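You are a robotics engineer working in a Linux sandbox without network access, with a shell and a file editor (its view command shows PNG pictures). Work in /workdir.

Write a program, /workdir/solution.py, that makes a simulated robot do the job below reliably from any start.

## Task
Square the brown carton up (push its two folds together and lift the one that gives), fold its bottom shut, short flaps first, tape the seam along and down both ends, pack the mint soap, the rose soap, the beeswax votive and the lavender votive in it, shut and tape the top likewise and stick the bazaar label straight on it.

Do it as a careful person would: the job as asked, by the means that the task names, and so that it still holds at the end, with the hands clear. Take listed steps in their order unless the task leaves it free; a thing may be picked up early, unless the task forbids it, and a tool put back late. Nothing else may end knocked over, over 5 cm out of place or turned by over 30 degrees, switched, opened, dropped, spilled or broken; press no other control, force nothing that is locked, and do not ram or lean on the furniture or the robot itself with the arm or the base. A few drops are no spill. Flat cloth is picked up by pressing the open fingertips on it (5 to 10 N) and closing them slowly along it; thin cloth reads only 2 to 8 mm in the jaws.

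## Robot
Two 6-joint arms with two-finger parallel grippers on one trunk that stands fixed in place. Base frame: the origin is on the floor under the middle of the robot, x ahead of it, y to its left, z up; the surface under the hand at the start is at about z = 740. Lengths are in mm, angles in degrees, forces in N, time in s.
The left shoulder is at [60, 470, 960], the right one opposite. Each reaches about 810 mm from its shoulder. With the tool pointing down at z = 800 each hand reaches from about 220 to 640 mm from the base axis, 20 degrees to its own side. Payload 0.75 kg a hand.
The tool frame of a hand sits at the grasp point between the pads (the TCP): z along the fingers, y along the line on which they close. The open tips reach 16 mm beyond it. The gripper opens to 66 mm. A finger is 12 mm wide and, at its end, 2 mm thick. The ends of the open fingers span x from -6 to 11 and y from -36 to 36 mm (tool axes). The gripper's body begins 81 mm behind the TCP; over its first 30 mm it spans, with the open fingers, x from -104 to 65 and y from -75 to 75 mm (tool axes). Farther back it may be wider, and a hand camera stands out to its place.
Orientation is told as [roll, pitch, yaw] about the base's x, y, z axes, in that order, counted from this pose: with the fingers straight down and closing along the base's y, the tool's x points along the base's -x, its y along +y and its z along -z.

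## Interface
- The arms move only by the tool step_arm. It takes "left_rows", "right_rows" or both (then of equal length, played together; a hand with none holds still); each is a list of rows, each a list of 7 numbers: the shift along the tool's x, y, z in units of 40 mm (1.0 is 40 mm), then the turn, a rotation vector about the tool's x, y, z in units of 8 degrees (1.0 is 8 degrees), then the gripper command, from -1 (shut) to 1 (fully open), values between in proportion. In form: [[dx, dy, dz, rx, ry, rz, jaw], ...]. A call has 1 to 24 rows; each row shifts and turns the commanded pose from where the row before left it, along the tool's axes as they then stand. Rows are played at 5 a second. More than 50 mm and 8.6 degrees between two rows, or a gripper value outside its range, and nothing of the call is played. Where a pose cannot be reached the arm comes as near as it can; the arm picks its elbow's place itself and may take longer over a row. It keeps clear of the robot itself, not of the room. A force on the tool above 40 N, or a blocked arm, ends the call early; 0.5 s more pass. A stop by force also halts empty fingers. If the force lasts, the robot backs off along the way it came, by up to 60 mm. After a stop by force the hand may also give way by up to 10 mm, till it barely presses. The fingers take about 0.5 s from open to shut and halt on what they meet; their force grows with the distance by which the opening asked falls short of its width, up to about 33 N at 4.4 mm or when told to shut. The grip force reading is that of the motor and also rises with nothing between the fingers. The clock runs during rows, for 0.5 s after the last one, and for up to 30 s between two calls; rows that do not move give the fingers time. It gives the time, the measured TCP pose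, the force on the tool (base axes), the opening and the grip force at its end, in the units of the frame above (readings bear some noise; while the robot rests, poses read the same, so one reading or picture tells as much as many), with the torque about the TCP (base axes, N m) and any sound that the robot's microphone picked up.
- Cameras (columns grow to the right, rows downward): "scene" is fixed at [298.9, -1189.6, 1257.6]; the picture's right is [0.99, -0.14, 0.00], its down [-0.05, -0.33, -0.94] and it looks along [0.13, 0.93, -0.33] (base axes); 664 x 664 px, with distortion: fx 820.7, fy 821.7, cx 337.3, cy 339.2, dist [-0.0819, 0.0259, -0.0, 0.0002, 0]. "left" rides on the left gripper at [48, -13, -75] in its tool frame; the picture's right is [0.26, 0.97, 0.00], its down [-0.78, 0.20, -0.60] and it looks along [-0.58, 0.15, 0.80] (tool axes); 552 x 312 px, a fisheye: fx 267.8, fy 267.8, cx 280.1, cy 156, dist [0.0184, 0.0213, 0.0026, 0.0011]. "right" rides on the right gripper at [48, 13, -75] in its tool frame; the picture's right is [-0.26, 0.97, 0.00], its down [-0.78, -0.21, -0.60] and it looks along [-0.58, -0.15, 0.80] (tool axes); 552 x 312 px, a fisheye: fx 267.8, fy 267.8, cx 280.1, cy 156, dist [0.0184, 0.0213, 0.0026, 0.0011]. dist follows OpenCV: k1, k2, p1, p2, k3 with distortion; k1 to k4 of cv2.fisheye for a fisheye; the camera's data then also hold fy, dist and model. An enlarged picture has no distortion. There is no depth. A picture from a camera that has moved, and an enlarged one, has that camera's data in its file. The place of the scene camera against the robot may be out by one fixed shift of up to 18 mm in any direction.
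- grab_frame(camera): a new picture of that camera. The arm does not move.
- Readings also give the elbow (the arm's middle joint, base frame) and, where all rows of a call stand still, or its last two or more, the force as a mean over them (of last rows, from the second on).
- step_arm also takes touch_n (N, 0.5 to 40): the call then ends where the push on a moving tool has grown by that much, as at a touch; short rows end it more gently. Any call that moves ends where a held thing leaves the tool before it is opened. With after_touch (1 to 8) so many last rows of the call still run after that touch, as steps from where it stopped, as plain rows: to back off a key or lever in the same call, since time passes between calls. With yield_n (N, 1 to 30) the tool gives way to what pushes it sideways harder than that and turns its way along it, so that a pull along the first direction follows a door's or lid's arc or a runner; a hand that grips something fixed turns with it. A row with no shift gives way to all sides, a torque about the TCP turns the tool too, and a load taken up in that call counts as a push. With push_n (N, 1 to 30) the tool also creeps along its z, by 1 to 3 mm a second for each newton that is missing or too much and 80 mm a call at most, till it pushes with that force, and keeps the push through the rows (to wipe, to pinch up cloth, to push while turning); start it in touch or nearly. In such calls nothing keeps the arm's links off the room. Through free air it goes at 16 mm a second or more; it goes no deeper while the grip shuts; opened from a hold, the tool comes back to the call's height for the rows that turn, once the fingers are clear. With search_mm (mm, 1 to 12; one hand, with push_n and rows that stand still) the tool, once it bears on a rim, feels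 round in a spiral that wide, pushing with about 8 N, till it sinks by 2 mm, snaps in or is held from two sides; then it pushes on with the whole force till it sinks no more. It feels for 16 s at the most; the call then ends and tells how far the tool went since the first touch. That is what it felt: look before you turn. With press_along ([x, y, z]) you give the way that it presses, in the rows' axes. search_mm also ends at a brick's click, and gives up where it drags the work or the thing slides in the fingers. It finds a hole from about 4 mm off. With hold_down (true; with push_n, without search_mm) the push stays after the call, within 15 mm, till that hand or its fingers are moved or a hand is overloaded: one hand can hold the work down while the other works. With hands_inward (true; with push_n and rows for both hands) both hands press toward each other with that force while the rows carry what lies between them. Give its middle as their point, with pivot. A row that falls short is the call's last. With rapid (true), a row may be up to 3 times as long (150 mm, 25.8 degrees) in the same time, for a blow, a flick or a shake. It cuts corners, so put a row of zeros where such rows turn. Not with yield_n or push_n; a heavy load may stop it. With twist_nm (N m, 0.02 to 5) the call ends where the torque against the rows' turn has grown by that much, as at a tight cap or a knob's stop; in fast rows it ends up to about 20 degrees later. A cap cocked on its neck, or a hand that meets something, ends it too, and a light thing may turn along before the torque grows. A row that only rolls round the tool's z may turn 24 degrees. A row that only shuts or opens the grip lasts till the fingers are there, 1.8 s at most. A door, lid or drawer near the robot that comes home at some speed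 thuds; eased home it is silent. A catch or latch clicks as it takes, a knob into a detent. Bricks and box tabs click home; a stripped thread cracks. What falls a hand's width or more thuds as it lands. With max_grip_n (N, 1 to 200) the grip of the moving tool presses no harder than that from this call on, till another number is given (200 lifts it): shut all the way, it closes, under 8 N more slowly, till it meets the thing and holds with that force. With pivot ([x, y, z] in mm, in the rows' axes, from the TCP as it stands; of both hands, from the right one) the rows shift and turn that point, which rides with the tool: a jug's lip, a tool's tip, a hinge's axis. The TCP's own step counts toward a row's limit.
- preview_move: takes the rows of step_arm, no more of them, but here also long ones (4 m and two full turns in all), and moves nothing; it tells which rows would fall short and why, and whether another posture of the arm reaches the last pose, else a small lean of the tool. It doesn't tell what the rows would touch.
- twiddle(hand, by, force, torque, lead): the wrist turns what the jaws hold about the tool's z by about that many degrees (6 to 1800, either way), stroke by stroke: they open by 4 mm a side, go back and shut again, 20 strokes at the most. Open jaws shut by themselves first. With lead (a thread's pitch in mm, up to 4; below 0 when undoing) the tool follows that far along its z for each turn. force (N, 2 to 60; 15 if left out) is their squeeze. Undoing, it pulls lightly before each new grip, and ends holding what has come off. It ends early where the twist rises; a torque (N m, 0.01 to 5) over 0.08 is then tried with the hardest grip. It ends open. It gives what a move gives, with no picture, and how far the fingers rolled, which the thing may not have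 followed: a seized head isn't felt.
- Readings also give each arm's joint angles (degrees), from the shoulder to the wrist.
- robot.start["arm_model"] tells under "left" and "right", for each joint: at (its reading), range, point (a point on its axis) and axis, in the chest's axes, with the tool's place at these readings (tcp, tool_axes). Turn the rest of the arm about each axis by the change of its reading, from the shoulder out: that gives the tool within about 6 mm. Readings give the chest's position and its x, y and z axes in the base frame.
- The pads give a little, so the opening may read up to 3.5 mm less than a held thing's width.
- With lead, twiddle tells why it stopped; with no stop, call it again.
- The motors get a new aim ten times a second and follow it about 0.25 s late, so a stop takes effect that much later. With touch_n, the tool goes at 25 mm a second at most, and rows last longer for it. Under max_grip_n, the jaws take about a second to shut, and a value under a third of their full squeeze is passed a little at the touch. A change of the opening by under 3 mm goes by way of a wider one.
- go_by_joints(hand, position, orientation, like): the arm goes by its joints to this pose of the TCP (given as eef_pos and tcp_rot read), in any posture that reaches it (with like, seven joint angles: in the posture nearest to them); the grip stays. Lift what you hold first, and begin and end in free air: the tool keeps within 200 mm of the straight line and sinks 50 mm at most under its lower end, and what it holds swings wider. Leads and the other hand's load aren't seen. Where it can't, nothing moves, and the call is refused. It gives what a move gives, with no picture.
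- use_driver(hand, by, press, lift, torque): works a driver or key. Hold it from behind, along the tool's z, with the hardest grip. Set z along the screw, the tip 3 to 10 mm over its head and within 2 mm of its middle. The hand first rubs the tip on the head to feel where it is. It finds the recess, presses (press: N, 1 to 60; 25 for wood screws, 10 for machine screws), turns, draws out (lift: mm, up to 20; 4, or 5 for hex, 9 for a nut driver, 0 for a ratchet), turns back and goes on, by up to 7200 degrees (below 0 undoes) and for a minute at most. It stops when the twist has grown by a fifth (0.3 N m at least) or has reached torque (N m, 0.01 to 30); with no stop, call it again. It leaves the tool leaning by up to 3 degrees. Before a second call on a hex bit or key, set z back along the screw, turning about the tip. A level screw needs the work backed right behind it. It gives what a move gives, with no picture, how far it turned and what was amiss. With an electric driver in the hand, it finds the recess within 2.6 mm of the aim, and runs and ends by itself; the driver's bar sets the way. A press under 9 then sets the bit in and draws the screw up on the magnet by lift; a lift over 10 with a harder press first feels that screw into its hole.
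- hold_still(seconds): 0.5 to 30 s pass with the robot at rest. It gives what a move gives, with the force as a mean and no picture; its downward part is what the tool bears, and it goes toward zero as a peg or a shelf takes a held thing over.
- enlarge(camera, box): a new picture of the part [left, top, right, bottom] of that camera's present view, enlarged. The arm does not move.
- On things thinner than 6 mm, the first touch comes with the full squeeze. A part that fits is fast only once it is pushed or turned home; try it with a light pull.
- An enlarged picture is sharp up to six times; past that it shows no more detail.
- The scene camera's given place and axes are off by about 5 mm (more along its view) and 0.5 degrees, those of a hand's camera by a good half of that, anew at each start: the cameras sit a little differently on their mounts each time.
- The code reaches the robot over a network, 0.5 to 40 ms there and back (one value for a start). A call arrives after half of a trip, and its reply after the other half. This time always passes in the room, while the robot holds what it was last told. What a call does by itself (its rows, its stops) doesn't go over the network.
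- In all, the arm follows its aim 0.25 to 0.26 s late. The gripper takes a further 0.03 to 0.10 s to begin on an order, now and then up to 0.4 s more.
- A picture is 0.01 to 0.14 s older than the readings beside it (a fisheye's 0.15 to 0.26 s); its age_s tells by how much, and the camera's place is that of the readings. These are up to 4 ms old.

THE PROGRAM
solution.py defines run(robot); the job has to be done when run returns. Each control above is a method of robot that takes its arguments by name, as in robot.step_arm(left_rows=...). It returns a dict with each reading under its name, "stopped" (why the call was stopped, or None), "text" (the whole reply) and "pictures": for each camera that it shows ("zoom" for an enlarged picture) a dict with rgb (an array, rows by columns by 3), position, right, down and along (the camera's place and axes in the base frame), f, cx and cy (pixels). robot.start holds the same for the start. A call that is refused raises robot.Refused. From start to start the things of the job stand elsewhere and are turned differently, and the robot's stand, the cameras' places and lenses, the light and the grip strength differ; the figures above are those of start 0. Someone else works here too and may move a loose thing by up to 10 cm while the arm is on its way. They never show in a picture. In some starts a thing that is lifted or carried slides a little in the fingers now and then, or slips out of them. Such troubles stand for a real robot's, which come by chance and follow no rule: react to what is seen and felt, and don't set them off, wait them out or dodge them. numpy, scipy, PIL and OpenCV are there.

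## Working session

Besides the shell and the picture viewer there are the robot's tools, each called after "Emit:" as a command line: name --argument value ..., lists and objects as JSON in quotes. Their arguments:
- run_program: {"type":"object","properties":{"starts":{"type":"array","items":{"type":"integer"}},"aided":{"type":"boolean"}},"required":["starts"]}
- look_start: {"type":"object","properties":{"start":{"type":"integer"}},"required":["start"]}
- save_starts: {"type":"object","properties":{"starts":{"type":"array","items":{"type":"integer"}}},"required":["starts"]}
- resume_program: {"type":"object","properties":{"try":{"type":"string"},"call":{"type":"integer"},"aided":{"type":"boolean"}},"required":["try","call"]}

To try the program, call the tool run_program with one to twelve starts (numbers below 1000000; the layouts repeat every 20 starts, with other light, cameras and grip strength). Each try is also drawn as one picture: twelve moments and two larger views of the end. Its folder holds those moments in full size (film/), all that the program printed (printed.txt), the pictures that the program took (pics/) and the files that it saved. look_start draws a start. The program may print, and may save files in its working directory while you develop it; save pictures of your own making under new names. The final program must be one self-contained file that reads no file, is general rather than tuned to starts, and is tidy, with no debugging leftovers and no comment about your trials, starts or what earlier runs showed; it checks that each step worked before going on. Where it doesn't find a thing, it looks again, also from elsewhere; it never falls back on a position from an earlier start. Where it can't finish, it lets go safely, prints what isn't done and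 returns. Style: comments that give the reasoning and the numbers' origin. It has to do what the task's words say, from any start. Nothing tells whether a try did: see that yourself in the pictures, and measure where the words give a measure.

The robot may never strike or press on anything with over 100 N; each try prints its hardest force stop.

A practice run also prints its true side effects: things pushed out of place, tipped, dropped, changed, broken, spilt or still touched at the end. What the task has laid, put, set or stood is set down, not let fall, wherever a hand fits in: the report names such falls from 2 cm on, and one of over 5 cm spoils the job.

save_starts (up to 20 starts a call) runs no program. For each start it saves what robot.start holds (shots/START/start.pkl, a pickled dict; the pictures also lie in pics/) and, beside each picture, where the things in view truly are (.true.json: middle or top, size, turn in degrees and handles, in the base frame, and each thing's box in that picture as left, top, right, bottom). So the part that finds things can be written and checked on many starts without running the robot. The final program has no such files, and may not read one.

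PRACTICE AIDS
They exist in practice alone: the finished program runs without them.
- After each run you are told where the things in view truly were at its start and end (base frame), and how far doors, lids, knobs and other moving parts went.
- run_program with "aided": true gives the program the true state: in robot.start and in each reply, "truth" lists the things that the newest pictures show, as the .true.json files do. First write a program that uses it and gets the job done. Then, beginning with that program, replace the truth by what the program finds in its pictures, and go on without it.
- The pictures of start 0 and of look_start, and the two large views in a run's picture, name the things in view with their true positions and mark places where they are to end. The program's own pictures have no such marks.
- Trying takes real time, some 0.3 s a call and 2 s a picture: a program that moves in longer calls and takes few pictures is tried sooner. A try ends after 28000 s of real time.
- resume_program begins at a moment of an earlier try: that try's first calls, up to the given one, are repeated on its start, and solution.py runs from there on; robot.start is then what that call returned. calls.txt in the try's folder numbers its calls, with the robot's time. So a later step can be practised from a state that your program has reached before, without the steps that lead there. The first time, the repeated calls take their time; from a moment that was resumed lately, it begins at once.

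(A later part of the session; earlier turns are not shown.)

```bash
cd /workdir; sed -n 125,182p fin/06find.py; cat fin/08open.py
```

```text
                self.note(name, found.x)
                return True
        return False

    def sweep(self, name):
        """One view after another in which a thing may show, beginning with where it was."""
        was = self.places[name]
        for hand, x, y in [("left" if was[1] > 0 else "right", *was[:2])] + SWEEP:
            hand = "right" if self.left.busy else hand
            self.park(*set(SIDE) - {hand})
            yield self.look_at(hand, vec(x, y, TABLE_Z))

    def find(self, name, views=()):
        """Finds a thing anew, in those views if it shows there, else by looking about. Tells how far it has moved."""
        was = self.places[name]
        if not (views and self.refit(name, views) or any(self.refit(name, [view]) for view in self.sweep(name))):
            raise Trouble(f"the {name} is not to be seen")
        change = self.places[name] - was
        return norm(change[:2]) + abs(wrap(change[2], KINDS[name].period or 1))

    def fit_kind(self, name, kind, views, near):
        """The fit of a thing near a point, if it lies as that kind does."""
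        others = [box for other, boxes in self.room.items() if other.startswith("carton") or other in self.places.keys() - {name} for box in boxes]
        return fit(lambda x: [(view, colour, at_place(boxes, x), at_place(screens, x) + others) for view in views for colour, boxes, screens in kind.parts],
                   search(views, kind.parts, range(0, 360, 10), near)[1:], (20, 20, 15), (16, 10, 6, 4, 3))

    def see_fallen(self, name):
        """(kind, place) of a thing that may have landed on its edge, which only views from several sides tell."""
        kinds = [KINDS[name], *(tipped(KINDS[name], side) for side in KINDS[name].sides)]
        for view in self.sweep(name):
            score, *near, _ = max(search([view], kind.parts, range(0, 360, 20)) for kind in kinds)
            if score > 0.2:
                views = [view] + [self.look_at(view.hand, level(near, TABLE_Z), 300, az, 30) for az in (0, -90 * SIDE[view.hand])]
                kind, found = max(((kind, self.fit_kind(name, kind, views, near)) for kind in kinds), key=lambda pair: pair[1].share)
                if sound(found):
                    return kind, found.x
        raise Trouble(f"the {name} is not to be seen")

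    def fit_carton(self, views, make, guesses, spread):
        """The best fit of make(*numbers) to the views from the guesses, and from places round the first if need be."""
        screens = [box for name in self.places for box in self.room[name]]

        def model(x):
            c = make(*x)
            tape = [block(c.top + Z * 3, c.yaw, (LONG, 30, 1))] * c.shut      # it may hide the seam
            return [(view, colour, c.boxes(), screens + tape) for view in views for colour in ("card", "shade")]

        def fitted(guess):
            # The outer outline pulls the place in from afar; the inner edges are too many for that.
            rough = fit(lambda x: model(x)[::2], guess, np.r_[spread[:3], vec(*spread[3:]) / 2], (36, 24, 16)).x
            return fit(model, np.r_[rough[:3], guess[3:]], spread, (16, 12, 8, 6, 4, 3), rough)

        found = [fitted(guess) for guess in guesses]
        for distance, az in product((45, 90), range(0, 360, 60)):
            if max(each.share for each in found) < 0.68:
                found.append(fitted(np.r_[guesses[0][:2] + heading(az)[:2] * distance, guesses[0][2:]]))
        best = max(found, key=lambda each: each.share).x
        found += [fitted(np.r_[best[:3], guess[3:]]) for guess, each in zip(guesses, found) if norm(each.x[:3] - best[:3]) > 4]


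# ---------------------------------------------------------------- squaring the carton and standing it up

OVERBEND = 139.0      # a crease springs back by about 40 %, so the walls are pressed to their stop at 135
LEEWAY = 11.0      # the left fingertip comes down this far off its fold, so as not to land on it


def flat_outline(place, margin=0.0):
    return block(level(place, TABLE_Z), place[2], vec(LONG + WIDE, 2 * (HINGES[1] + FLAP), 0) + 2 * margin)


def folds_apart(a, b):
    """How far the flat carton's two folds are from each other at two places."""
    return sum(norm(level(a - b, 0) + (heading(a[2]) - heading(b[2])) * s * (LONG + WIDE) / 2) for s in (1, -1))


def dragged(place, spot, stroke):
    """The flat carton's places as a spot of it is drawn along; friction resists turning as if at 130 mm out."""
    places = [place]
    for _ in range(6):
        lever = np.cross(Z, turn(Z, places[-1][2]) @ spot)
        spin = lever @ stroke / 6 / (130 ** 2 + spot @ spot)
        places.append(places[-1] + stroke / 6 - lever * spin + Z * math.degrees(spin))
    return places


def fold_arc(left_fold, u, skew):
    """Where the right fold is when the walls stand at that angle."""
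    return left_fold + u * (LONG + WIDE * cosd(skew)) + Z * WIDE * sind(skew)


def at_fold(foot, R, height):
    """A leaning hand whose lower fingertip stands on the table, opened till the upper one is that high over foot.

    A flat carton gives only if it is pushed within a millimetre or two of its creases' axes; pushed
    at its boards' outer corners, it locks. The arm is not that exact, but the table and the jaws are.
    """
    across = R[:, 1] * np.sign(R[2, 1])
    span = height / across[2]
    return tip_row(foot + Z * height - across * span / 2, R, max(span - 5, SHUT))      # each tip is 2.5 thick


class Opener(Mover):
    """Turns the flat carton into a tube that stands with its bottom flaps up."""

    def squaring_plans(self, place, least):
        """The left and the right hand's ways to square the carton at a place; None if worth less than least."""
        u, found = heading(place[2]), []
        for skip, offset in product(((), tuple(GOODS)), (0, -25, 25)):
            fold = level(place, TABLE_Z) - u * (LONG + WIDE) / 2 + np.cross(Z, u) * offset
            options = {"left": [], "right": []}
            for lean, roll, yaw in product((32, 27, 37), (90, -90), (0, -15, 15, -30, 30)):
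                merit = -abs(yaw) / 5 - abs(lean - 32) / 2 - abs(offset) / 15 - 5 * len(skip) / 4
                # Each hand leans from outside, the left one more in the end, to clear the rising wall.
                R, end = aim(place[2] + yaw, lean, roll), aim(place[2] + yaw, 43, roll)
                options["left"].append(([at_fold(fold - u * LEEWAY + Z * z, R, BOARD) for z in (70, 0)]
                                        + [at_fold(fold - u * back + Z * z, end, BOARD) for back, z in ((18, 12), (30, 32))], merit))
                R, height = aim(place[2] + 180 + yaw, lean, roll), BOARD + WIDE * sind(2)
                options["right"].append(([at_fold(fold + u * (LONG + WIDE + 7) + Z * z, R, height) for z in (70, 0)]
                                         + [at_fold(fold_arc(fold, u, skew), R, height) for skew in (45, 90, OVERBEND)], merit))
            plans = [self.choose(hand, options[hand], 12, ("flat", "carton", *skip), 12) for hand in SIDE]
            if all(plans) and min(plan.worth for plan in plans) > least:
                found.append(plans)
        return max(found, key=lambda plans: plans[0].worth + plans[1].worth, default=None)

    def standing_plan(self, lying):
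        """The right hand's way to pinch the upper bottom flap, let the tube hang from it and stand it on the spot."""
        az, hinge = lying.yaw + 90, lying.hinge(1)
        hang = vec(max(hinge[0] - 18, 350), np.clip(hinge[1], -260, -130), 990)
        goal = self.spot + heading(SEAM - 90) * (WIDE + BOARD) / 2 + Z * (TABLE_Z + 2 * HINGES[1] + FLAP)
        options = []
        for lean, roll, side in product((85, 77, 69), (90, -90), (0, -15, 15, -30, 30)):
            def pose(p, az, lean):
                return Row(p - aim(az, lean)[:, 2] * FLAP / 2, aim(az, lean, roll) @ turn(Y, side))
            # The hand comes in slanting, over the robot's stand. The hanging tube bends the crease by 5 degrees.
            ahead = hinge - heading(az) * 68
            options.append(([pose(ahead + Z * 50, az, 66), pose(ahead - Z * 8, az, 66), pose(hinge, az, lean),
                             pose(hinge + Z * 50, az, lean), pose(hinge + (hang - hinge) * 0.8 + Z * 8, az, 55),
                             pose(hang, az, -5), pose(goal + Z * 30, SEAM - 90, -5), pose(goal + Z * 2, SEAM - 90, -5),
                             pose(goal + Z * 62, SEAM - 90, 5)],
                            -abs(side) / 5 - (85 - lean) / 4))
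        return self.choose("right", options, 60, ("flat", "carton", *GOODS), 15)

    def squaring_place(self):
        """The nearest place for the flat carton at which both hands can square it, and their plans for that."""
        here = self.places["flat carton"]
        others = [vec(*place) for place in product(range(380, 481, 25), range(-320, -139, 20), range(-110, -59, 10))]
        fixed = footprint(self.room["tape gun"] + self.room["label"])
        for place in [here] + sorted(others, key=lambda other: folds_apart(other, here)):
            least = -9 if place is here else 2      # a drag falls short, so it aims at a clearly better place
            if place is not here and apart(fixed, [flat_outline(place)]).min() < 20:
                continue
            left_fold = level(place, 0) - heading(place[2]) * (LONG + WIDE) / 2
            standing = self.standing_plan(Carton.lying(*left_fold[:2], place[2], 80))
            if standing and standing.worth > least and (plans := self.squaring_plans(place, least)):
                return place, plans
        raise Trouble("there is no place where both hands can square the carton")

    def drag(self, goal, kept_free):
        """One stroke toward the goal with the open fingertips pressed on the flat carton."""
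        place, options = self.places["flat carton"], []
        fixed = footprint(self.room["tape gun"] + self.room["label"])
        nearest = min(apart(fixed, [flat_outline(place)]).min(), 12)
        for a, b in product(range(-150, 151, 50), (-40, 0, 40)):      # on the walls, which do not give
            spot = vec(a, b, 0)
            start, end = (level(x, TABLE_Z + 12) + turn(Z, x[2]) @ spot for x in (place, goal))
            for share in (1.15, 0.6):
                stroke = (end - start) * share
                places = dragged(place, spot, stroke)
                if min(apart(fixed, [flat_outline(x)]).min() for x in places) >= nearest - 2:
                    for lean in (5, 20, 35):
                        R = aim(azimuth(start - shoulder("right")), lean)
                        way = [tip_row(tip, R, OPEN) for tip in (start + Z * 50, start, start + stroke)]
                        options.append((way, -folds_apart(places[-1], goal) / 2 - lean / 5, places))
        plan = self.choose("right", [option[:2] for option in options], OPEN, ("flat", *GOODS))
        if plan is None:
            raise Trouble("the flat carton cannot be drawn nearer")
        places = next(places for way, _, places in options if way is plan.way)
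        swept = [flat_outline(x, 10) for x in places]
        for name in self.in_the_way(swept, [plan]):
            self.clear_away(name, swept + kept_free)
        self.park("left")
        _, start, end = self.begin(plan, "drag the carton")
        self.move("right", Row(start.p + Z * 8))
        self.feel("right", -Z, 24, step=2, lag=2)
        z = self.right.at[2]
        self.move("right", Row(level(start.p, z), push=-Z * 7), STAY, Row(level(end.p, z)), STAY,
                  Row(push=NIL), Row(end.p + Z * 50), speed=60)
        self.note("flat carton", places[-1])
        self.find("flat carton", [self.look_at("right", level(self.places["flat carton"], TABLE_Z), 380)])

    def hemmed_in(self):
        """The goods that no hand could take well once the carton stands on its spot."""
        flat = self.room.pop("flat carton")
        self.room["carton"] = Carton.standing(*self.spot[:2], SEAM, 90, 0, -30, 0, -30, 90, 90, 90, 90).boxes()
        best = {name: next(self.grip_plans(name), [None])[0] for name in GOODS}
        self.room["flat carton"] = flat
        del self.room["carton"]
        return [name for name, plan in best.items() if plan is None or plan.gap < 8 or plan.worth < 2]

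    def lay_ready(self):
        """Brings the flat carton to where it can be squared, with the goods out of the way; gives the plans."""
        tried = set()
        for _ in range(10):
            place, plans = self.squaring_place()
            behind = unit(level(-plans[0].way[0].R[:, 2], 0))
            kept_free = [block(self.spot, SEAM, (LONG + 70, WIDE + 70, 1)), flat_outline(place, 10),
                         block(plans[0].way[0].p + behind * 50, azimuth(behind), (120, 70, 1))]
            if place is not self.places["flat carton"]:
                self.drag(place, kept_free)
                continue
            for name in self.in_the_way(kept_free[:1], plans):
                self.clear_away(name, kept_free)
            for name in sorted(set(self.hemmed_in()) - tried):
                tried.add(name)
                self.relocate(name, kept_free)
            self.park(*SIDE)
            self.begin(plans[0], "reach the left fold")
            self.begin(plans[1], "reach the right fold")
            if self.find("flat carton", [self.look(hand) for hand in SIDE]) < 8 and all(
                    norm(self.arms[plan.hand].p - plan.way[0].p) < 1 for plan in plans):
                return plans
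        raise Trouble("the flat carton could not be laid ready")

    def push_open(self, left, right, u, skew):
        """Pushes the right fold toward the left one, which a fingertip stops, and lifts it round its arc."""
        L, R = self.left, self.right
        start = right.way[1].p - u * (LEEWAY + 1) - fold_arc(NIL, u, 2)
        flat = (right.way[1].p - left.way[1].p) @ u - LEEWAY - 3      # between the hands, once both touch
        self.move("left", Row(left.way[1].p + Z * 8), speed=50)
        self.feel("left", -Z, 20, step=2, lag=2)
        planted = L.at
        if skew < 6:
            self.move("right", Row(right.way[1].p + Z * 12), Row(right.way[1].p - Z * 3, push=-Z * 3), STAY, speed=50)
            touch = R.at[2]
            self.move("right", Row(level(R.p, touch - 0.5)))
            for _ in range(6):      # pressed on the table, the fingertip would not slide
                if R.at[2] < touch + 0.6:
                    self.move("right", Row(R.p + Z * 0.8))
            for _ in range(6):
                before = R.at
                self.move("right", Row(R.p - u * 6, push=-Z * 2 - u * 3), may_stop=True)
                if (R.at - L.at) @ u < flat + 3 and (before - R.at) @ u < 3:
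                    break
            start = R.at - fold_arc(NIL, u, 2)
        else:      # a fold that is already up does not lock, and gives way unfelt
            beside = fold_arc(start, u, skew) + (u * cosd(skew / 2) + Z * sind(skew / 2)) * 25
            self.move("right", Row(beside + Z * 40), Row(beside))

        def arc(angle, force):
            """The fingertip stays in the notch between the fold's boards if it presses along the short wall."""
            inward = -u * cosd(angle) - Z * sind(angle)
            return Row(fold_arc(start, u, angle) + inward * min(2, angle / 20), push=inward * force)

        def lift(force, *angles, stay=STAY):
            nonlocal start
            before, way = L.at, [arc(max(angle, skew), force) for angle in angles]
            held = [stay._replace(push=u * 0.8 * force * cosd(angles[-1]))] * len(way)
            stop = self.together({"left": held, "right": way}, may_stop=True)
            start = start + u * min((L.at - before) @ u, 0)      # the carton follows as the left arm gives way
            return stop or (L.at - planted) @ u > 8      # or the left fingertip has ridden over its fold

        # The creases need 10 N along the carton to give, up to about 30 degrees, and then less and less.
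        if lift(6, 2, 10) or lift(13, 10, 14, 14) or lift(12, 22, 30) or lift(8, 38, 45) or (R.at - L.at) @ u > flat - 30:
            self.together({"left": [Row(push=NIL)], "right": [Row(right.way[1].p + Z * 3, push=NIL)]})
            self.together({plan.hand: [plan.way[0]] for plan in (left, right)})
            return
        lift(6, 52, 60)
        lift(5, 70, 80, stay=Row(L.p + left.way[2].p - left.way[1].p - u * (LEEWAY - 8), left.way[2].R))
        lift(5, 87, 95)
        # Pressed past upright, the walls shove the left fold off its fingertip, which would else lift the carton as it rises.
        self.together({"left": [Row(L.p - u * 12, push=NIL), STAY], "right": [arc(101, 7), STAY]}, speed=30)
        self.move("left", Row(L.p - u * 10 + Z * 20), Row(L.p - u * 45 + Z * 180), speed=120)
        if L.tip[2] < TABLE_Z + WIDE:
            raise Trouble("the left hand does not get clear of the carton")
        # Past upright, the fingertip's height alone sets the angle.
        there = np.linspace(95, OVERBEND, 6)
        self.move("right", *(arc(angle, 4) for angle in there[1:]), STAY, STAY, *(arc(angle, 0) for angle in there[::-1]),
                  Row(arc(90, 0).p + Z * 45), speed=50)

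    def see_lying(self, *skews):
        """Finds the tube as it lies on a long wall; gives the place that it would have if it were flat."""
        c = self.carton
        fold = c.wall(3) - c.R[:, 0] * LONG / 2
        looks = ("right", 30, 50), ("left", -40, 45), ("right", 70, 30)
        if not self.see_tube(Carton.lying, [vec(*fold[:2], c.yaw, skew) for skew in skews], (20, 20, 8, 12), looks):
            raise Trouble("the carton is not seen lying")
        c = self.carton
        return level(c.wall(3) + c.R[:, 0] * WIDE / 2, c.yaw)

    def square(self):
        """Opens the flat carton till it stays nearly square by itself."""
        for _ in range(6):
            if self.carton is None:
                plans, skew = self.lay_ready(), 2.0
            else:
                self.park("left")
                place, skew = self.see_lying(80, 45, 15, 3), self.carton.skew
                if skew > 72:
                    return
                self.note("flat carton", place)
                plans = self.squaring_plans(place, -30)
                if plans is None:
                    break
                self.park("right")
                for plan in plans:
                    rise = Z * WIDE * sind(skew) * (plan.hand == "right")
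                    self.go(plan.hand, plan.way[0]._replace(p=plan.way[0].p + rise), plan.qs[0])
            place = self.places["flat carton"]
            self.forget("flat carton")
            self.note_carton(Carton.lying(*(place - heading(place[2]) * (LONG + WIDE) / 2)[:2], place[2], 80))
            self.push_open(*plans, heading(place[2]), skew)
        raise Trouble("the carton does not stay square")

    def stand_up(self):
        """Stands the squared tube on the spot, bottom flaps up."""
        for _ in range(3):
            lying = self.carton
            if lying.stands:
                return
            way = self.begin(self.standing_plan(lying), "pinch the carton's flap")
            self.move("right", Row(jaw=60), *way[1:3], speed=100)
            self.move("right", Row(jaw=SHUT), STAY, STAY, max_grip_n=200)
            self.move("right", *way[3:7], speed=100)
            self.move("right", way[7], speed=40)
            self.move("right", Row(jaw=45), STAY, way[8])
            self.note_carton(Carton.standing(*self.spot[:2], SEAM, lying.skew, *[0] * 8))
            try:
                self.see_carton()
            except Trouble:
                self.note_carton(lying)
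                self.see_lying(lying.skew)
        raise Trouble("the carton could not be stood up")
```

```bash
cd /workdir; cat fin/11pack.py fin/13job.py; cat x2.py; cat /tmp/st.py; cat mk.sh
```

```text
# ---------------------------------------------------------------- packing

FLARE = -18.0          # the gripper's bracket needs the long flaps to lean out by this much
# Places (along, across) from the carton's middle. They leave a finger's room between the goods,
# and keep them clear of the short flaps as those are creased.
SLOTS = {"mint soap": (35, 30), "rose soap": (-35, -30), "beeswax votive": (-25, 43), "lavender votive": (25, -43)}


def spreading(c, k, along, R, jaw, r):
    """The fingertips' way to bend a long flap outward, r from its crease, which resists with up to 450 N mm."""
    way = [tip_row(c.by_hinge(k, 22, up, along), R, jaw, NIL) for up in (110, r)]
    for fold, moment in (0, 0), (-8, 200), (-20, 290), (-35, 380), (-50, 450), (-50, 450), (-32, 150), (-15, 0):
        fold = min(fold, c.folds[k] - moment / 16)      # a flap that is bent already is a spring of 16 N mm a degree
        normal = c.out(k) * cosd(fold) + Z * sind(fold)
        way.append(tip_row(c.on_flap(k, fold, r, along) - normal * 5, R, jaw, normal * moment / r))
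    return way + [tip_row(c.by_hinge(k, 8, up, along), R, jaw, NIL) for up in (60, 110)]


class Packer(Taper):
    """Spreads the upright carton's long flaps and fills it."""

    def pull_apart(self):
        """Both hands bend the long flaps outward against each other."""
        c, pairs = self.carton, []
        self.park(*SIDE)
        for along in (25, 45, 65):
            # The left fingertip pulls between the two right ones, so that the light carton cannot spin away.
            options = [(spreading(c, 1, -along, aim(c.yaw + 90, lean, roll), OPEN, 60), 0) for lean, roll in product((-7, 0, 10), (0, 180))]
            right = self.choose("right", options, OPEN, ("carton flap 1",), 15)
            if right:
                points, radii = arm_balls("right", right.qs[3], self.right.balls(OPEN))
                axes = [aim(*way) for way in product(range(0, 360, 20), (10, 25, 40, 50), (0, 90, -90, 180))]
                options = [(spreading(c, 3, along, R, SHUT, 50), -along / 10) for R in axes if R[:, 2] @ c.out(3) > -0.12]
                left = self.choose("left", options, SHUT, ("carton flap 3",), 15, (points[0], radii))
                pairs += [(left, right)] * bool(left)
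        self.in_step(pairs, "spread the long flaps")
        self.park("left")

    def spread(self):
        """Bends the long flaps outward. The left arm is too soft for that, so the far one is finished by its edge."""
        for k in (1, 1, 1, 3, 3, 3):
            if self.carton.folds[k] > FLARE:
                self.centre()
                if k == 1:
                    self.pull_apart()
                else:
                    self.bend("right", k, -56)
                self.see_carton({k: -25}, {k: -10}, {1: -25, 3: -25})
        if max(self.carton.folds[[1, 3]]) > FLARE + 6:
            raise Trouble("the long flaps do not stay spread")
        self.centre()

    def packing_plan(self, name, grip):
        """The right hand's way into the carton, pointing across it and a little toward the nearest corner."""
        c, (along, across), options = self.carton, SLOTS[name], []
        spot = c.p + c.out(0) * along + c.out(3) * across
        for yaw in (6, 12, 18, 26) if is_soap(name) else (5, 15, 25, 35):
            place = vec(*spot[:2], c.yaw - 90 * np.sign(across) + yaw * np.sign(along * across) - grip.turn)
            options.append(([holding(name, place, grip, 180), holding(name, place, grip, FLOOR)], -yaw / 10, place))
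        load, self.right.load = self.right.load, NO_LOAD      # the good itself is meant to come close
        plan = self.choose("right", [option[:2] for option in options], 57, ("table",))
        self.right.load = load
        return plan, plan and next(place for way, _, place in options if way is plan.way)

    def see_packed(self, name, place):
        """Tells whether a good shows in the carton near that place."""
        for toward in (None, self.carton.yaw, self.carton.yaw - 90):
            view = self.look("right") if toward is None else self.look_at("right", level(place, TABLE_Z), 330, toward, 12)
            found = fit(lambda x: seen_parts([view], {**self.places, name: np.r_[x, FLOOR]}, [name], self.carton.boxes()),
                        place, (15, 15, 15), (16, 10, 6, 4, 3))
            if sound(found):
                self.note(name, np.r_[found.x, FLOOR])
                return True
        return False

    def pack(self, name):
        no_use = [block(self.carton.p, self.carton.yaw, (LONG + 30, WIDE + 70, 1))]
        for _ in range(7):
            if len(self.places[name]) > 3:      # it stands on the carton's floor
                self.see_carton()
                return
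            plan, grip = self.grip_plan("right", name, PACKING_LEANS)
            if plan is None:
                no_use.append(block(self.places[name], 0, (1, 1, 1)))
                self.clear_away(name, no_use, True)
            elif self.take(name, plan, grip):
                plan, place = self.packing_plan(name, grip)
                self.put(name, plan)
                self.note(name, place)
                if not self.see_packed(name, place):
                    self.recover(name)
        raise Trouble(f"the {name} could not be packed")


# ---------------------------------------------------------------- the job

class Job(Labeller):
    def steps(self):
        """The job's steps in their order. Each begins from what is seen, and so may be begun again."""
        return [("look the table over", self.survey),
                ("square the carton", self.square),
                ("stand it on end", self.stand_up),
                ("fold the bottom's short flaps", self.fold_short_flaps),
                ("shut and tape the bottom", self.seal),
                ("turn the carton over", self.turn_over),
                ("spread the top's long flaps", self.spread),
                *((f"pack the {name}", lambda name=name: self.pack(name)) for name in SLOTS),
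                ("fold the top's short flaps", self.fold_short_flaps),
                ("shut and tape the top", self.seal),
                ("lay the label on", self.lay_label),
                ("press the label down", self.press_label),
                ("tidy up", self.tidy)]

    def turn_over(self):
        for _ in range(3):
            if self.carton.folds[5] > 45:
                return
            self.centre()
            self.carry(True)
        raise Trouble("the carton is not turned over")

    def tidy(self):
        """Draws the hands back, after putting the gun back if it has slipped from the fingers."""
        off = self.places["tape gun"] - self.gun_place
        if norm(off[:2]) > 35 or abs(wrap(off[2])) > 20:
            self.take_gun()
            self.put_gun()
        self.park(*SIDE)

    def let_go(self):
        """Lifts the hands off what they touch, sets down what they hold, and draws them back."""
        for hand, arm in reversed(self.arms.items()):      # the gun's tape tears while the left hand still presses
            if not self.parked(hand):
                arm.restart(*arm.neutral())
                self.move(hand, Row(arm.p + Z * np.clip(TABLE_Z + 330 - arm.p[2], 0, 110)), may_stop=True)
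        if self.held:
            self.put_aside()
        elif self.gun_place is not None and "tape gun" not in self.places:
            self.put_gun()
        self.park(*SIDE)

    def look_again(self):
        """Finds the carton and the loose things as a mishap has left them."""
        if self.carton and self.carton.stands:
            self.see_carton({}, {1: 46, 3: 46})
        for name, place in list(self.places.items()):
            if len(place) == 3 and "unknown" not in self.room:
                with suppress(Trouble):      # a thing that is missing matters only to the steps that need it
                    (self.recover if name == self.last_gripped else self.find)(name)

    def attempt(self, step):
        """Does a step, and after a mishap begins it again, twice at the most."""
        for again in (True, True, False):
            try:
                return step()
            except Trouble:
                if not again:
                    raise
                self.let_go()
                self.look_again()


def run(robot):
    job = Job(robot)
    steps = job.steps()
    try:
        while steps:
            job.attempt(steps[0][1])
            steps.pop(0)
    except Trouble as trouble:
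        print(f"Stopped, because {trouble}. Not done: {'; '.join(what for what, _ in steps)}.")
        try:
            job.let_go()
        except Trouble as trouble:
            print(f"The hands stay where they are, because {trouble}.")
    else:
        print("The carton is packed, taped and labelled" + "".join(f", but {flaw}" for flaw in job.flaws) + ".")
@guarded
def run(b):
    for what,step in b.steps()[:3]:
        b.stage=what; b.attempt(step); b.save(what[:3]); b.tell(what)
    rng=np.random.default_rng(int(b.left.at[0]*1000))
    for name in (rng.choice(list(GOODS)[2:]),rng.choice(list(GOODS)[:2])):
        name=str(name); b.stage='drop '+name
        try:
            plan,grip=b.grip_plan('left',name,(0,10,20))
            if plan is None: plan,grip=next(b.grip_plans(name),(None,None))
            if plan is None or not b.take(name,plan,grip): log('no take',name); continue
            h=plan.hand; spot=b.free_spots(h,name,[block(b.spot,SEAM,(LONG+30,WIDE+70,1))])[0]
            opts=[]
            for az,z,(ax,ang) in product(range(-180,180,30),(40,55,70,90),((Y,-75),(X,70),(X,-70))):
                R=turn(Z,az)@turn(ax,ang)@aim(0,grip.lean)
                opts.append(([Row(spot+Z*z,R)],-z/10+8*(is_soap(name) and ax is X)))
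            b.begin(b.choose(h,opts,66,(),5),'tilt'); b.arms[h].load=NO_LOAD
            b.move(h,Row(jaw=OPEN),STAY,STAY,STAY,Row(b.arms[h].p-b.arms[h].R[:,2]*50+Z*30),Row(jaw=SHUT),STAY,STAY,max_grip_n=200)
            show=lambda tag: log(f'[{b.n}] t={b.t:.0f}',tag,name,{k:v for k,v in b.truth[name].items() if k in('centre','yaw','tilt')},b.places.get(name))
            show('dropped'); b.let_go(); show('rest'); b.look_again(); show('recovered')
            plan,grip=next(b.grip_plans(name),(None,None))
            if plan and b.take(name,plan,grip): b.put_aside(); show('retaken')
        except Trouble as e: log(f'[{b.n}] trouble',e); b.let_go()
for _n in ('push_open','push_over','see_fallen'):
    def _w(name):
        f=getattr(Dev,name)
        def g(s,*a,**k):
            log(f'  [{s.n}]',name)
            try: r=f(s,*a,**k)
            except Trouble as e: log('   trouble',e); raise
            if name=='see_fallen': log('    ->',r[0] is KINDS[a[0]],r[0].solid[0].p,r[1],{k:v for k,v in s.truth[a[0]].items() if k in('centre','yaw','tilt')})
            return r
        setattr(Dev,name,g)
    _w(_n)
import sys; sys.path.insert(0,'/workdir')
from flib import *
import base64,zlib
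def state(run,n,views=True):
    """Job with the state of checkpoint <= n"""
    n0,ck=max((int(os.path.basename(p).split('_')[1]),p) for p in glob.glob(f'/workdir/runs/{run}/ck_*') if int(os.path.basename(p).split('_')[1])<=n)
    return load(open(ck).read(),next(r for i,nm,k,r in list(records(run))[n0-1::-1] if 'left_eef_pos' in r))
def load(text,start):
    class Rb: pass
    Rb.start=start; s=Job(Rb)
    def full(kind,v):
        if kind=='Carton': c=Carton.__new__(Carton); c.__dict__.update(v); return c
        return globals()[kind](*v) if kind else v
    d,room,arms=pickle.loads(zlib.decompress(base64.b64decode(text)))
    s.__dict__.update({k:full(*v) for k,v in d.items()}); s.room.clear(); s.room.update({n:[full(*x) for x in bs] for n,bs in room.items()})
    for h,a in s.arms.items(): a.__dict__.update({k:full(*v) for k,v in arms[h].items()}); a.read(start)
    return s
#!/bin/bash
# mk.sh exp.py [checkpoint file]
(cat fin/*.py dev.py; echo "STATE = '$([ -n "$2" ] && cat $2)'"; cat $1) > solution.py; python3 -m py_compile solution.py && echo ok $2
```

```bash
cd /workdir; cat fin/03see.py; cat flib.py; cat runs/093_start69/log.txt | head -30; ls runs/093_start69
```

```text
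# ---------------------------------------------------------------- pictures

# Hue, saturation and the play in hue of each colour, once the table's grey is made neutral.
COLOURS = {"card": (34, 0.43, 15), "green": (130, 0.26, 35), "pink": (338, 0.24, 24), "yellow": (48, 0.68, 14),
           "violet": (270, 0.30, 28), "red": (2, 0.62, 14), "tape": (30, 0.72, 9)}


def ramp(x, low, high):
    return np.clip((x - low) / (high - low), 0, 1)


class View:
    """A hand camera's fisheye picture: turns points of the base frame into pixels, and pixels into colours."""

    def __init__(self, picture, hand, read_p, read_R, read_q):
        self.hand, self.read = hand, (read_p, read_R, read_q)
        u, _, vt = np.linalg.svd(np.column_stack([picture["right"], picture["down"], picture["along"]]))
        self.p, self.R = vec(*picture["position"]), u @ vt
        self.mount = read_R.T @ (self.p - read_p), read_R.T @ self.R
        self.f, self.c = vec(picture["f"], picture["fy"]), vec(picture["cx"], picture["cy"])
        self.k = picture["dist"]
        self.rgb = np.ascontiguousarray(picture["rgb"])
        # The nearly grey parts, mostly the table, tell the colour cast and the exposure.
        some = self.rgb[::4, ::4].reshape(-1, 3).astype(np.float32)
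        some = some[(some.max(1) > 90) & (some.max(1) < 245) & (some.min(1) > 0.85 * some.max(1))]
        grey = np.median(some, 0) if len(some) > 200 else np.float32([170, 170, 170])
        self.hsv = cv2.split(cv2.cvtColor(self.rgb / grey, cv2.COLOR_RGB2HSV))
        self.blind = np.zeros(self.rgb.shape[:2], bool)
        self.maps = {}

    def corrected(self, errors):
        """The same picture, from where the camera truly was if its arm has those errors."""
        view = copy.copy(self)
        p, R = errors.true_pose(self.hand, *self.read)
        view.p, view.R = p + R @ (self.mount[0] + errors.camera), R @ from_rotvec(errors.tilt) @ self.mount[1]
        return view

    def pixels(self, points):
        c = (points - self.p) @ self.R
        r = np.maximum(norm(c[..., :2]), 1e-9)
        a = np.minimum(np.arctan2(r, c[..., 2]), 1.5)
        a = a * np.polyval([*self.k[::-1], 1], a * a)
        return c[..., :2] * (a / r)[..., None] * self.f + self.c

    def hide(self, centres, radii):
        """Marks the robot's own black parts, which lie within those balls, as telling nothing."""
        cover = np.zeros(self.blind.shape, np.uint8)
        for pixel, distance, radius in zip(self.pixels(centres), norm(centres - self.p), radii + 9):
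            if distance > radius:
                cv2.circle(cover, pixel.astype(int), int(self.f[0] * math.asin(radius / distance)), 1, -1)
        _, s, v = self.hsv
        black = cover & ((v < 0.22) | (v < 0.62) & (s < 0.27))
        self.blind |= cv2.dilate(black, np.ones((3, 3))) > 0

    def colour(self, name):
        """How well each pixel matches a colour, from 0 to 1; NaN where the robot is in the way."""
        if name not in self.maps:
            h, s, v = self.hsv
            if name == "black":
                match = ramp(v, 0.85, 0.5) * ramp(s, 0.45, 0.3)
            elif name == "white":
                match = ramp(v, 0.6, 1.35) * ramp(s, 0.3, 0.15)
            elif name == "shade":      # no match, but the brightness, in which a step of 8 % makes an edge
                match = 2.5 * np.log(v + 0.05)
            elif name == "table":
                match = ramp(np.abs(v - 1), 0.45, 0.3) * ramp(s, 0.15, 0.09)
            else:
                hue, saturation, play = COLOURS[name]
                match = ramp(s / saturation, 0.25, 0.85) * np.exp(-(wrap(h - hue) / play) ** 4) * ramp(v, 0.12, 0.25)
                if name in ("green", "pink"):
                    match = self.with_glare(match * ramp(s, 0.6, 0.5))
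            self.maps[name] = np.where(self.blind, np.nan, match).astype(np.float32)
        return self.maps[name]

    def with_glare(self, match):
        """Glare bleaches a soap's top, which still belongs to the coloured sides that it adjoins."""
        glare = ((self.rgb.max(2) > 250) | (self.hsv[2] > 1.35)) & (self.hsv[1] < 0.22)
        count, labels, stats, _ = cv2.connectedComponentsWithStats(np.uint8(glare))
        border = np.bincount(labels[cv2.dilate(np.uint8(match > 0.5), np.ones((3, 3))) > 0], minlength=count)
        adjoins = (border > np.sqrt(stats[:, cv2.CC_STAT_AREA])) & (np.arange(count) > 0)
        return np.maximum(match, adjoins[labels])

    def sample(self, name, points):
        """That colour's match at a grid of points."""
        return sample(self.colour(name), self.pixels(points))


def sample(image, pixels):
    pixels = pixels.astype(np.float32)
    return cv2.remap(image, pixels[..., 0], pixels[..., 1], cv2.INTER_LINEAR, borderValue=math.nan)


# ---------------------------------------------------------------- fitting outlines to pictures

SQUARE = np.array([(1, 1), (-1, 1), (-1, -1), (1, -1)], float)
CIRCLE = np.array([(cosd(a), sind(a)) for a in np.arange(0, 360, 22.5)]) * 1.01
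Fit = namedtuple("Fit", "x share count doubt")


def faces(box):
    """A box's cross-section, and the normals and distances of its faces: the sides, then top and bottom."""
    corners = (CIRCLE if box.round else SQUARE) * box.half[:2]
    normals = np.cross(np.roll(corners, -1, 0) @ [X, Y] - corners @ [X, Y], Z)
    normals /= norm(normals)[:, None]
    return corners, np.vstack([normals, Z, -Z]), np.r_[(normals[:, :2] * corners).sum(1), box.half[2], box.half[2]]


def first_hit(boxes, eye, points):
    """Where the lines from the eye through the points first meet a box: 1 is at the point, inf is nowhere."""
    found = np.full(points.shape[:-1], np.inf)
    for box in boxes:
        _, normals, distances = faces(box)
        rate = (points - eye) @ box.R @ normals.T
        t = (distances - normals @ box.R.T @ (eye - box.p)) / np.where(np.abs(rate) < 1e-9, 1e-9, rate)
        enter, leave = np.where(rate < 0, t, 0).max(-1), np.where(rate > 0, t, np.inf).min(-1)
        found = np.where(enter < leave, np.minimum(found, enter), found)
    return found


def placed(boxes, index, local):
    places, axes = np.array([box.p for box in boxes]), np.array([box.R for box in boxes])
    return places[index] + np.einsum("nij,nj->ni", axes[index], local)


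def outline(view, boxes, screens=(), inner=False, pitch=6.0):
    """Points about pitch pixels apart on the outline of the boxes, where no screen hides it.

    With inner, they lie instead on the edges at which one box stands in front of another.
    Gives each point's box, its place in that box's frame, and the outward direction in the picture.
    """
    index, local, along = [np.zeros(0, int)], [np.zeros((0, 3))], [np.zeros((0, 3))]
    for i, box in enumerate(boxes):
        corners, normals, distances = faces(box)
        facing = normals @ box.R.T @ (view.p - box.p) > distances
        sides, step = facing[:-2], pitch * norm(view.p - box.p) / view.f[0]
        top, bottom = (corners @ [X, Y] + Z * z for z in (box.half[2], -box.half[2]))
        # An edge is on the outline where just one of its two faces is turned to the camera.
        seen = np.r_[sides != facing[-2], sides != facing[-1], sides != np.roll(sides, 1)]
        starts = np.vstack([top, bottom, bottom])[seen]
        runs = np.vstack([np.roll(top, -1, 0), np.roll(bottom, -1, 0), top])[seen] - starts
        counts = (norm(runs) / step + 0.75).astype(int)
        edge = np.repeat(np.arange(len(runs)), counts)
        t = (np.arange(len(edge)) - (np.cumsum(counts) - counts)[edge] + 0.5) / counts[edge]
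        index.append(np.full(len(edge), i))
        local.append(starts[edge] + runs[edge] * t[:, None])
        along.append(runs[edge] @ box.R.T)
    index, local, along = map(np.concatenate, (index, local, along))
    points = placed(boxes, index, local)
    sight = points - view.p
    out = np.cross(along, sight)      # one pixel outward
    out *= (np.sign((out * (points - placed(boxes, index, 0 * local))).sum(1))
            * norm(sight) / view.f[0] / np.maximum(norm(out), 1e-9))[:, None]
    beside = first_hit(boxes, view.p, points + out * vec(0.4, 3)[:, None, None])
    keep = (np.isfinite(beside) & (beside > 1 + 10 / norm(sight)) if inner else np.isinf(beside)).all(0)
    keep &= (first_hit(screens, view.p, points + out * vec(-3, 3)[:, None, None]) > 0.99).all(0)
    keep &= sight @ view.R[:, 2] > 0.3 * norm(sight)
    pixels = view.pixels(points)
    normal = (view.pixels(points + along / 100) - pixels)[:, ::-1] * (1, -1)
    normal *= (np.sign(((view.pixels(points + out) - pixels) * normal).sum(1)) / np.maximum(norm(normal), 1e-9))[:, None]
    return index[keep], local[keep], normal[keep]


def edges(image, pixels, normals, reach, either_way):
    """How far out along each normal the image drops most steeply, and by how much (NaN where it is hidden)."""
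    steps, n = np.arange(-reach - 3, reach + 4), 2 * reach + 1
    values = sample(image, pixels[:, None] + normals[:, None] * steps[:, None])
    drop = sum(w * (values[:, 3 - k:3 - k + n] - values[:, 3 + k:3 + k + n]) for k, w in ((1, 0.4), (2, 0.4), (3, 0.2)))
    hidden, drop = np.isnan(drop[:, reach]), np.nan_to_num(np.tanh(np.abs(drop)) if either_way else drop)
    best = np.argmax(drop * (1 - 0.5 * (steps[3:-3] / (reach + 1)) ** 2), 1).clip(1, n - 2)
    a, b, c = (drop[np.arange(len(drop)), best + k] for k in (-1, 0, 1))
    return best - reach + np.clip((c - a) / np.maximum(2 * (2 * b - a - c), 1e-6), -1, 1), np.where(hidden, np.nan, b)


def fit(model, guess, spread, reaches=(24, 24, 12, 12, 6, 6, 3, 3), start=None):
    """Moves the parameters till the model's outlines lie on the edges of their colours.

    model(parameters) lists (view, colour, boxes, screens); spread is how far each parameter may well lie from
    the guess. Each pass seeks edges within its reach in pixels. Also gives the share of the visible outline
    that ends on an edge, the number of such points, and each parameter's standard error.
    """
    guess, spread = vec(*guess), vec(*spread)
    x = vec(*(guess if start is None else start))
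    for reach in reaches:
        marks, visible = {}, 0
        for i, (view, colour, boxes, screens) in enumerate(model(x)):
            index, local, normal = outline(view, boxes, screens, colour == "shade")
            if len(index):
                pixels = view.pixels(placed(boxes, index, local))
                offset, drop = edges(view.colour(colour), pixels, normal, reach, colour == "shade")
                good = drop > 0.2
                visible += np.isfinite(drop).sum()
                if good.any():
                    marks[i] = [a[good] for a in (index, local, normal, (pixels * normal).sum(1) + offset, drop)]
        if not marks:
            return Fit(x, 0.0, 0, spread)

        def misses(parameters):
            parts = model(parameters)
            return np.concatenate([(parts[i][0].pixels(placed(parts[i][2], index, local)) * normal).sum(1) - goal
                                   for i, (index, local, normal, goal, _) in marks.items()])

        miss, strength = misses(x), ramp(np.concatenate([mark[4] for mark in marks.values()]), 0, 0.6)
        slope = np.column_stack([(misses(x + nudge) - miss) * 50 for nudge in np.diag(spread / 50)])
        step = np.zeros(len(x))
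        for scale in reach * vec(1, 0.6, 0.4, 0.3, 0.3):
            # Far misses count little; and as neighbours err together, each counts as good to half the reach.
            weight = strength / (1 + ((miss + slope @ step) / scale) ** 2) ** 2 / (reach / 2) ** 2
            firmness = slope.T @ (slope * weight[:, None]) + np.eye(len(x))
            step = -np.linalg.solve(firmness, slope.T @ (weight * miss) + (x - guess) / spread)
        x = x + step * spread
    count = int((np.abs(miss + slope @ step) < 1.5).sum())
    return Fit(x, min(1.0, count / max(visible, 1)), count, np.sqrt(np.diag(np.linalg.inv(firmness))) * spread)


def colour_shown(parts):
    """Of four points on top of each box, those that show its colour count a half, and those that do not, minus a half."""
    total = 0.0
    for view, colour, boxes, screens in parts:
        tops = np.array([box.p + ((SQUARE @ [X, Y] / 2 + Z) * box.half) @ box.R.T for box in boxes])
        total += np.nansum((view.sample(colour, tops) - 0.5) * (first_hit(screens, view.p, tops) > 0.99))
    return total


def mottle(view, boxes, centre):
    """How far the picture is from showing card of one brightness on each box, and none beside them."""
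    span, sight = np.arange(-170, 171, 3.0), (centre - view.p) / norm(centre - view.p)
    across = np.cross(sight, Z) / norm(sight[:2])
    points = centre + np.stack(np.meshgrid(span, span), -1) @ [across, np.cross(sight, across)]
    shade, card = view.sample("shade", points), view.sample("card", points)
    hits = [np.full(shade.shape, 1e9)] + [first_hit([box], view.p, points) for box in boxes]
    shown = np.where(np.isnan(shade), -1, np.argmin(hits, 0))
    faces_cost = sum((np.minimum(np.abs(shade[on] - np.median(shade[on])), 1) + (1 - card[on]) / 2).sum()
                     for on in (shown == i for i in range(1, len(hits))) if on.any())
    return (card[shown == 0].sum() + faces_cost) / shade.size


CELL = 5.0      # the maps of the table, over all that the arms can reach, have cells this wide
CELLS = np.stack(np.meshgrid(np.arange(150, 850, CELL), np.arange(-800, 500, CELL), indexing="ij"), -1) @ [X, Y]


def chart(views, colour, z):
    """A map of where the views show a colour at height z, and of where they show anything."""
    total, seen = np.zeros((2, *CELLS.shape[:2]), np.float32)
    for view in views:
        match = view.sample(colour, CELLS + Z * z)
        # Near, steep views count most.
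        weight = np.isfinite(match) * ((view.p[2] - z) / norm(CELLS + Z * z - view.p) ** 2 * 300) ** 3
        total += weight * np.nan_to_num(match)
        seen += weight
    return total / (seen + 1e-3), seen / (seen + 1e-3)


def search(views, parts, yaws, near=None, within=150.0):
    """(score, x, y, yaw) where coloured parts, given about the origin, best match the table's maps.

    A part scores by how much more of its colour lies on it than in a 20 mm band round it.
    """
    span = CELL * np.arange(-50, 51)
    grid = np.stack(np.meshgrid(span, span, indexing="ij"), -1) @ [X, Y]
    heights = [np.mean([box.p[2] + np.abs(box.R[2]) @ box.half for box in boxes]) for _, boxes, _ in parts]
    maps = [chart(views, colour, z) for (colour, _, _), z in zip(parts, heights)]
    allowed = True if near is None else norm(CELLS - level(near, 0)) < within
    best = (-math.inf, 0.0, 0.0, 0.0)
    for yaw in yaws:
        score = 0.0
        for (_, boxes, _), (match, seen) in zip(parts, maps):
            gaps = np.min([box_gaps(box, grid + Z * box.p[2]) for box in moved(boxes, NIL, turn(Z, yaw))], 0)
            for sign, stencil in ((1, gaps < 1), (-1, (gaps > 5) & (gaps < 25))):
                sums = [cv2.filter2D(a, -1, np.float32(stencil / stencil.sum()), borderType=cv2.BORDER_CONSTANT)
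                        for a in (match, seen)]
                score = score + (sign * sums[0] - 0.3 * (1 - sums[1])) / len(parts)
        cell = np.unravel_index(np.argmax(np.where(allowed, score, -9)), score.shape)
        best = max(best, (float(score[cell]), *CELLS[cell][:2], float(yaw)))
    return best
import json,glob,pickle,sys,time,os
for f in sorted(glob.glob('/workdir/fin/*.py')): exec(compile(open(f).read(),f,'exec'))
np.set_printoptions(suppress=True,linewidth=200,precision=1)
def truth(s):
    T={}
    for f in glob.glob(f'/workdir/shots/{s}/pics/*.true.json'):
        d=json.load(open(f))
        for t in (d if isinstance(d,list) else d['things']): T[t['name']]=t
    return T
def draw(view,groups,k=1.0,pitch=4):
    im=cv2.resize(view.rgb[...,::-1],None,fx=k,fy=k,interpolation=cv2.INTER_CUBIC).copy()
    for boxes in groups:
        i,l,n=map(np.concatenate,zip(outline(view,boxes,(),False,pitch),outline(view,boxes,(),True,pitch)))
        if len(i):
            for p in view.pixels(placed(boxes,i,l)): cv2.circle(im,tuple(int(a) for a in ((p+.5)*k-.5)*8),6,(255,0,0),-1,cv2.LINE_AA,3)
    return im
def grid(ims,cols):
    ims=list(ims); ims+=[0*ims[0]]*(-len(ims)%cols); cv2.imwrite('/workdir/pics/a.png',np.vstack([np.hstack(ims[i:i+cols]) for i in range(0,len(ims),cols)]))
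def records(run,name='rec.pkl'):
    f=open(sorted(glob.glob(f'/workdir/runs/{run}') or glob.glob(f'/workdir/runs/{run}*'))[-1]+'/'+name,'rb')
    while True:
        try: yield pickle.load(f)
        except EOFError: return
def load_views(run,errors=None):
    out=[]
    for d in records(run,'views.pkl'):
        h=d['hand']; rd,op,er=d['arms'][h]
        E={k:Errors.of(a[2]) if errors is None else errors[k] for k,a in d['arms'].items()}
        v=View(d['pic'],h,*rd).corrected(E[h])
        for k,(r,o,_) in d['arms'].items():
            pts,rad=arm_balls(k,r[2]+E[k].joints,hand_balls(k,o)); v.hide(pts[0],rad)
        v.info=d; out.append(v)
    return out
def true_places(T):
    P={}
    if 'brown carton back wall' in T:
        az=T['brown carton inside']['yaw']; P['flat carton']=vec(*(np.array(T['brown carton back wall']['centre'])-heading(az)*75)[:2],az)
    for n,m,d in [(g,g,0) for g in GOODS]+[('tape gun','red tape gun',0),('label','bazaar label',90)]:
        if m in T: P[n]=vec(*T[m]['centre'][:2],T[m]['yaw']+d)
    return P
def cal(s):
    pl,E=pickle.load(open(f'/tmp/cal{s}.pkl','rb')); return pl,{h:Errors.of(E[h]) for h in E}
def trace(run,a,b):
    """(n, name, kwargs, reply, {hand:(tip,axes)}) with the calibrated errors"""
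    E=None
    for d in records(run,'views.pkl'): E={k:Errors.of(x[2]) for k,x in d['arms'].items()}
    for n,name,k,r in records(run):
        if a<=n<=b and 'left_eef_pos' in r:
            out={}
            for h in SIDE:
                arm=Arm(h,r); arm.correct(E[h]); out[h]=(arm.tip,arm.axes)
            yield n,name,k,r,out

def versus(c,info,end):
    """errors of a fitted standing carton against the fresh truth: per flap (hinge error, angle error)"""
    out=[]
    for n in ('left','right','front','back'):
        m=f'brown carton {n} {end} flap'
        if m in info['truth']:
            t=info['truth'][m]; k=min(range(4),key=lambda k:norm(c.hinge(k)-t['pivot'])); out.append((k,c.hinge(k)-t['pivot'],round(t['now']),round(c.folds[k]-t['now'])))
    return ' '.join(f'{k}:{d.round()} {a}{e:+d}' for k,d,a,e in sorted(out,key=lambda o:o[0]))
[178] TROUBLE look the table over the label is not to be seen
calls.txt
film
film.png
log.txt
pics
printed.txt
rec.pkl
s180_trouble.jpg
solution.py
views.pkl
```

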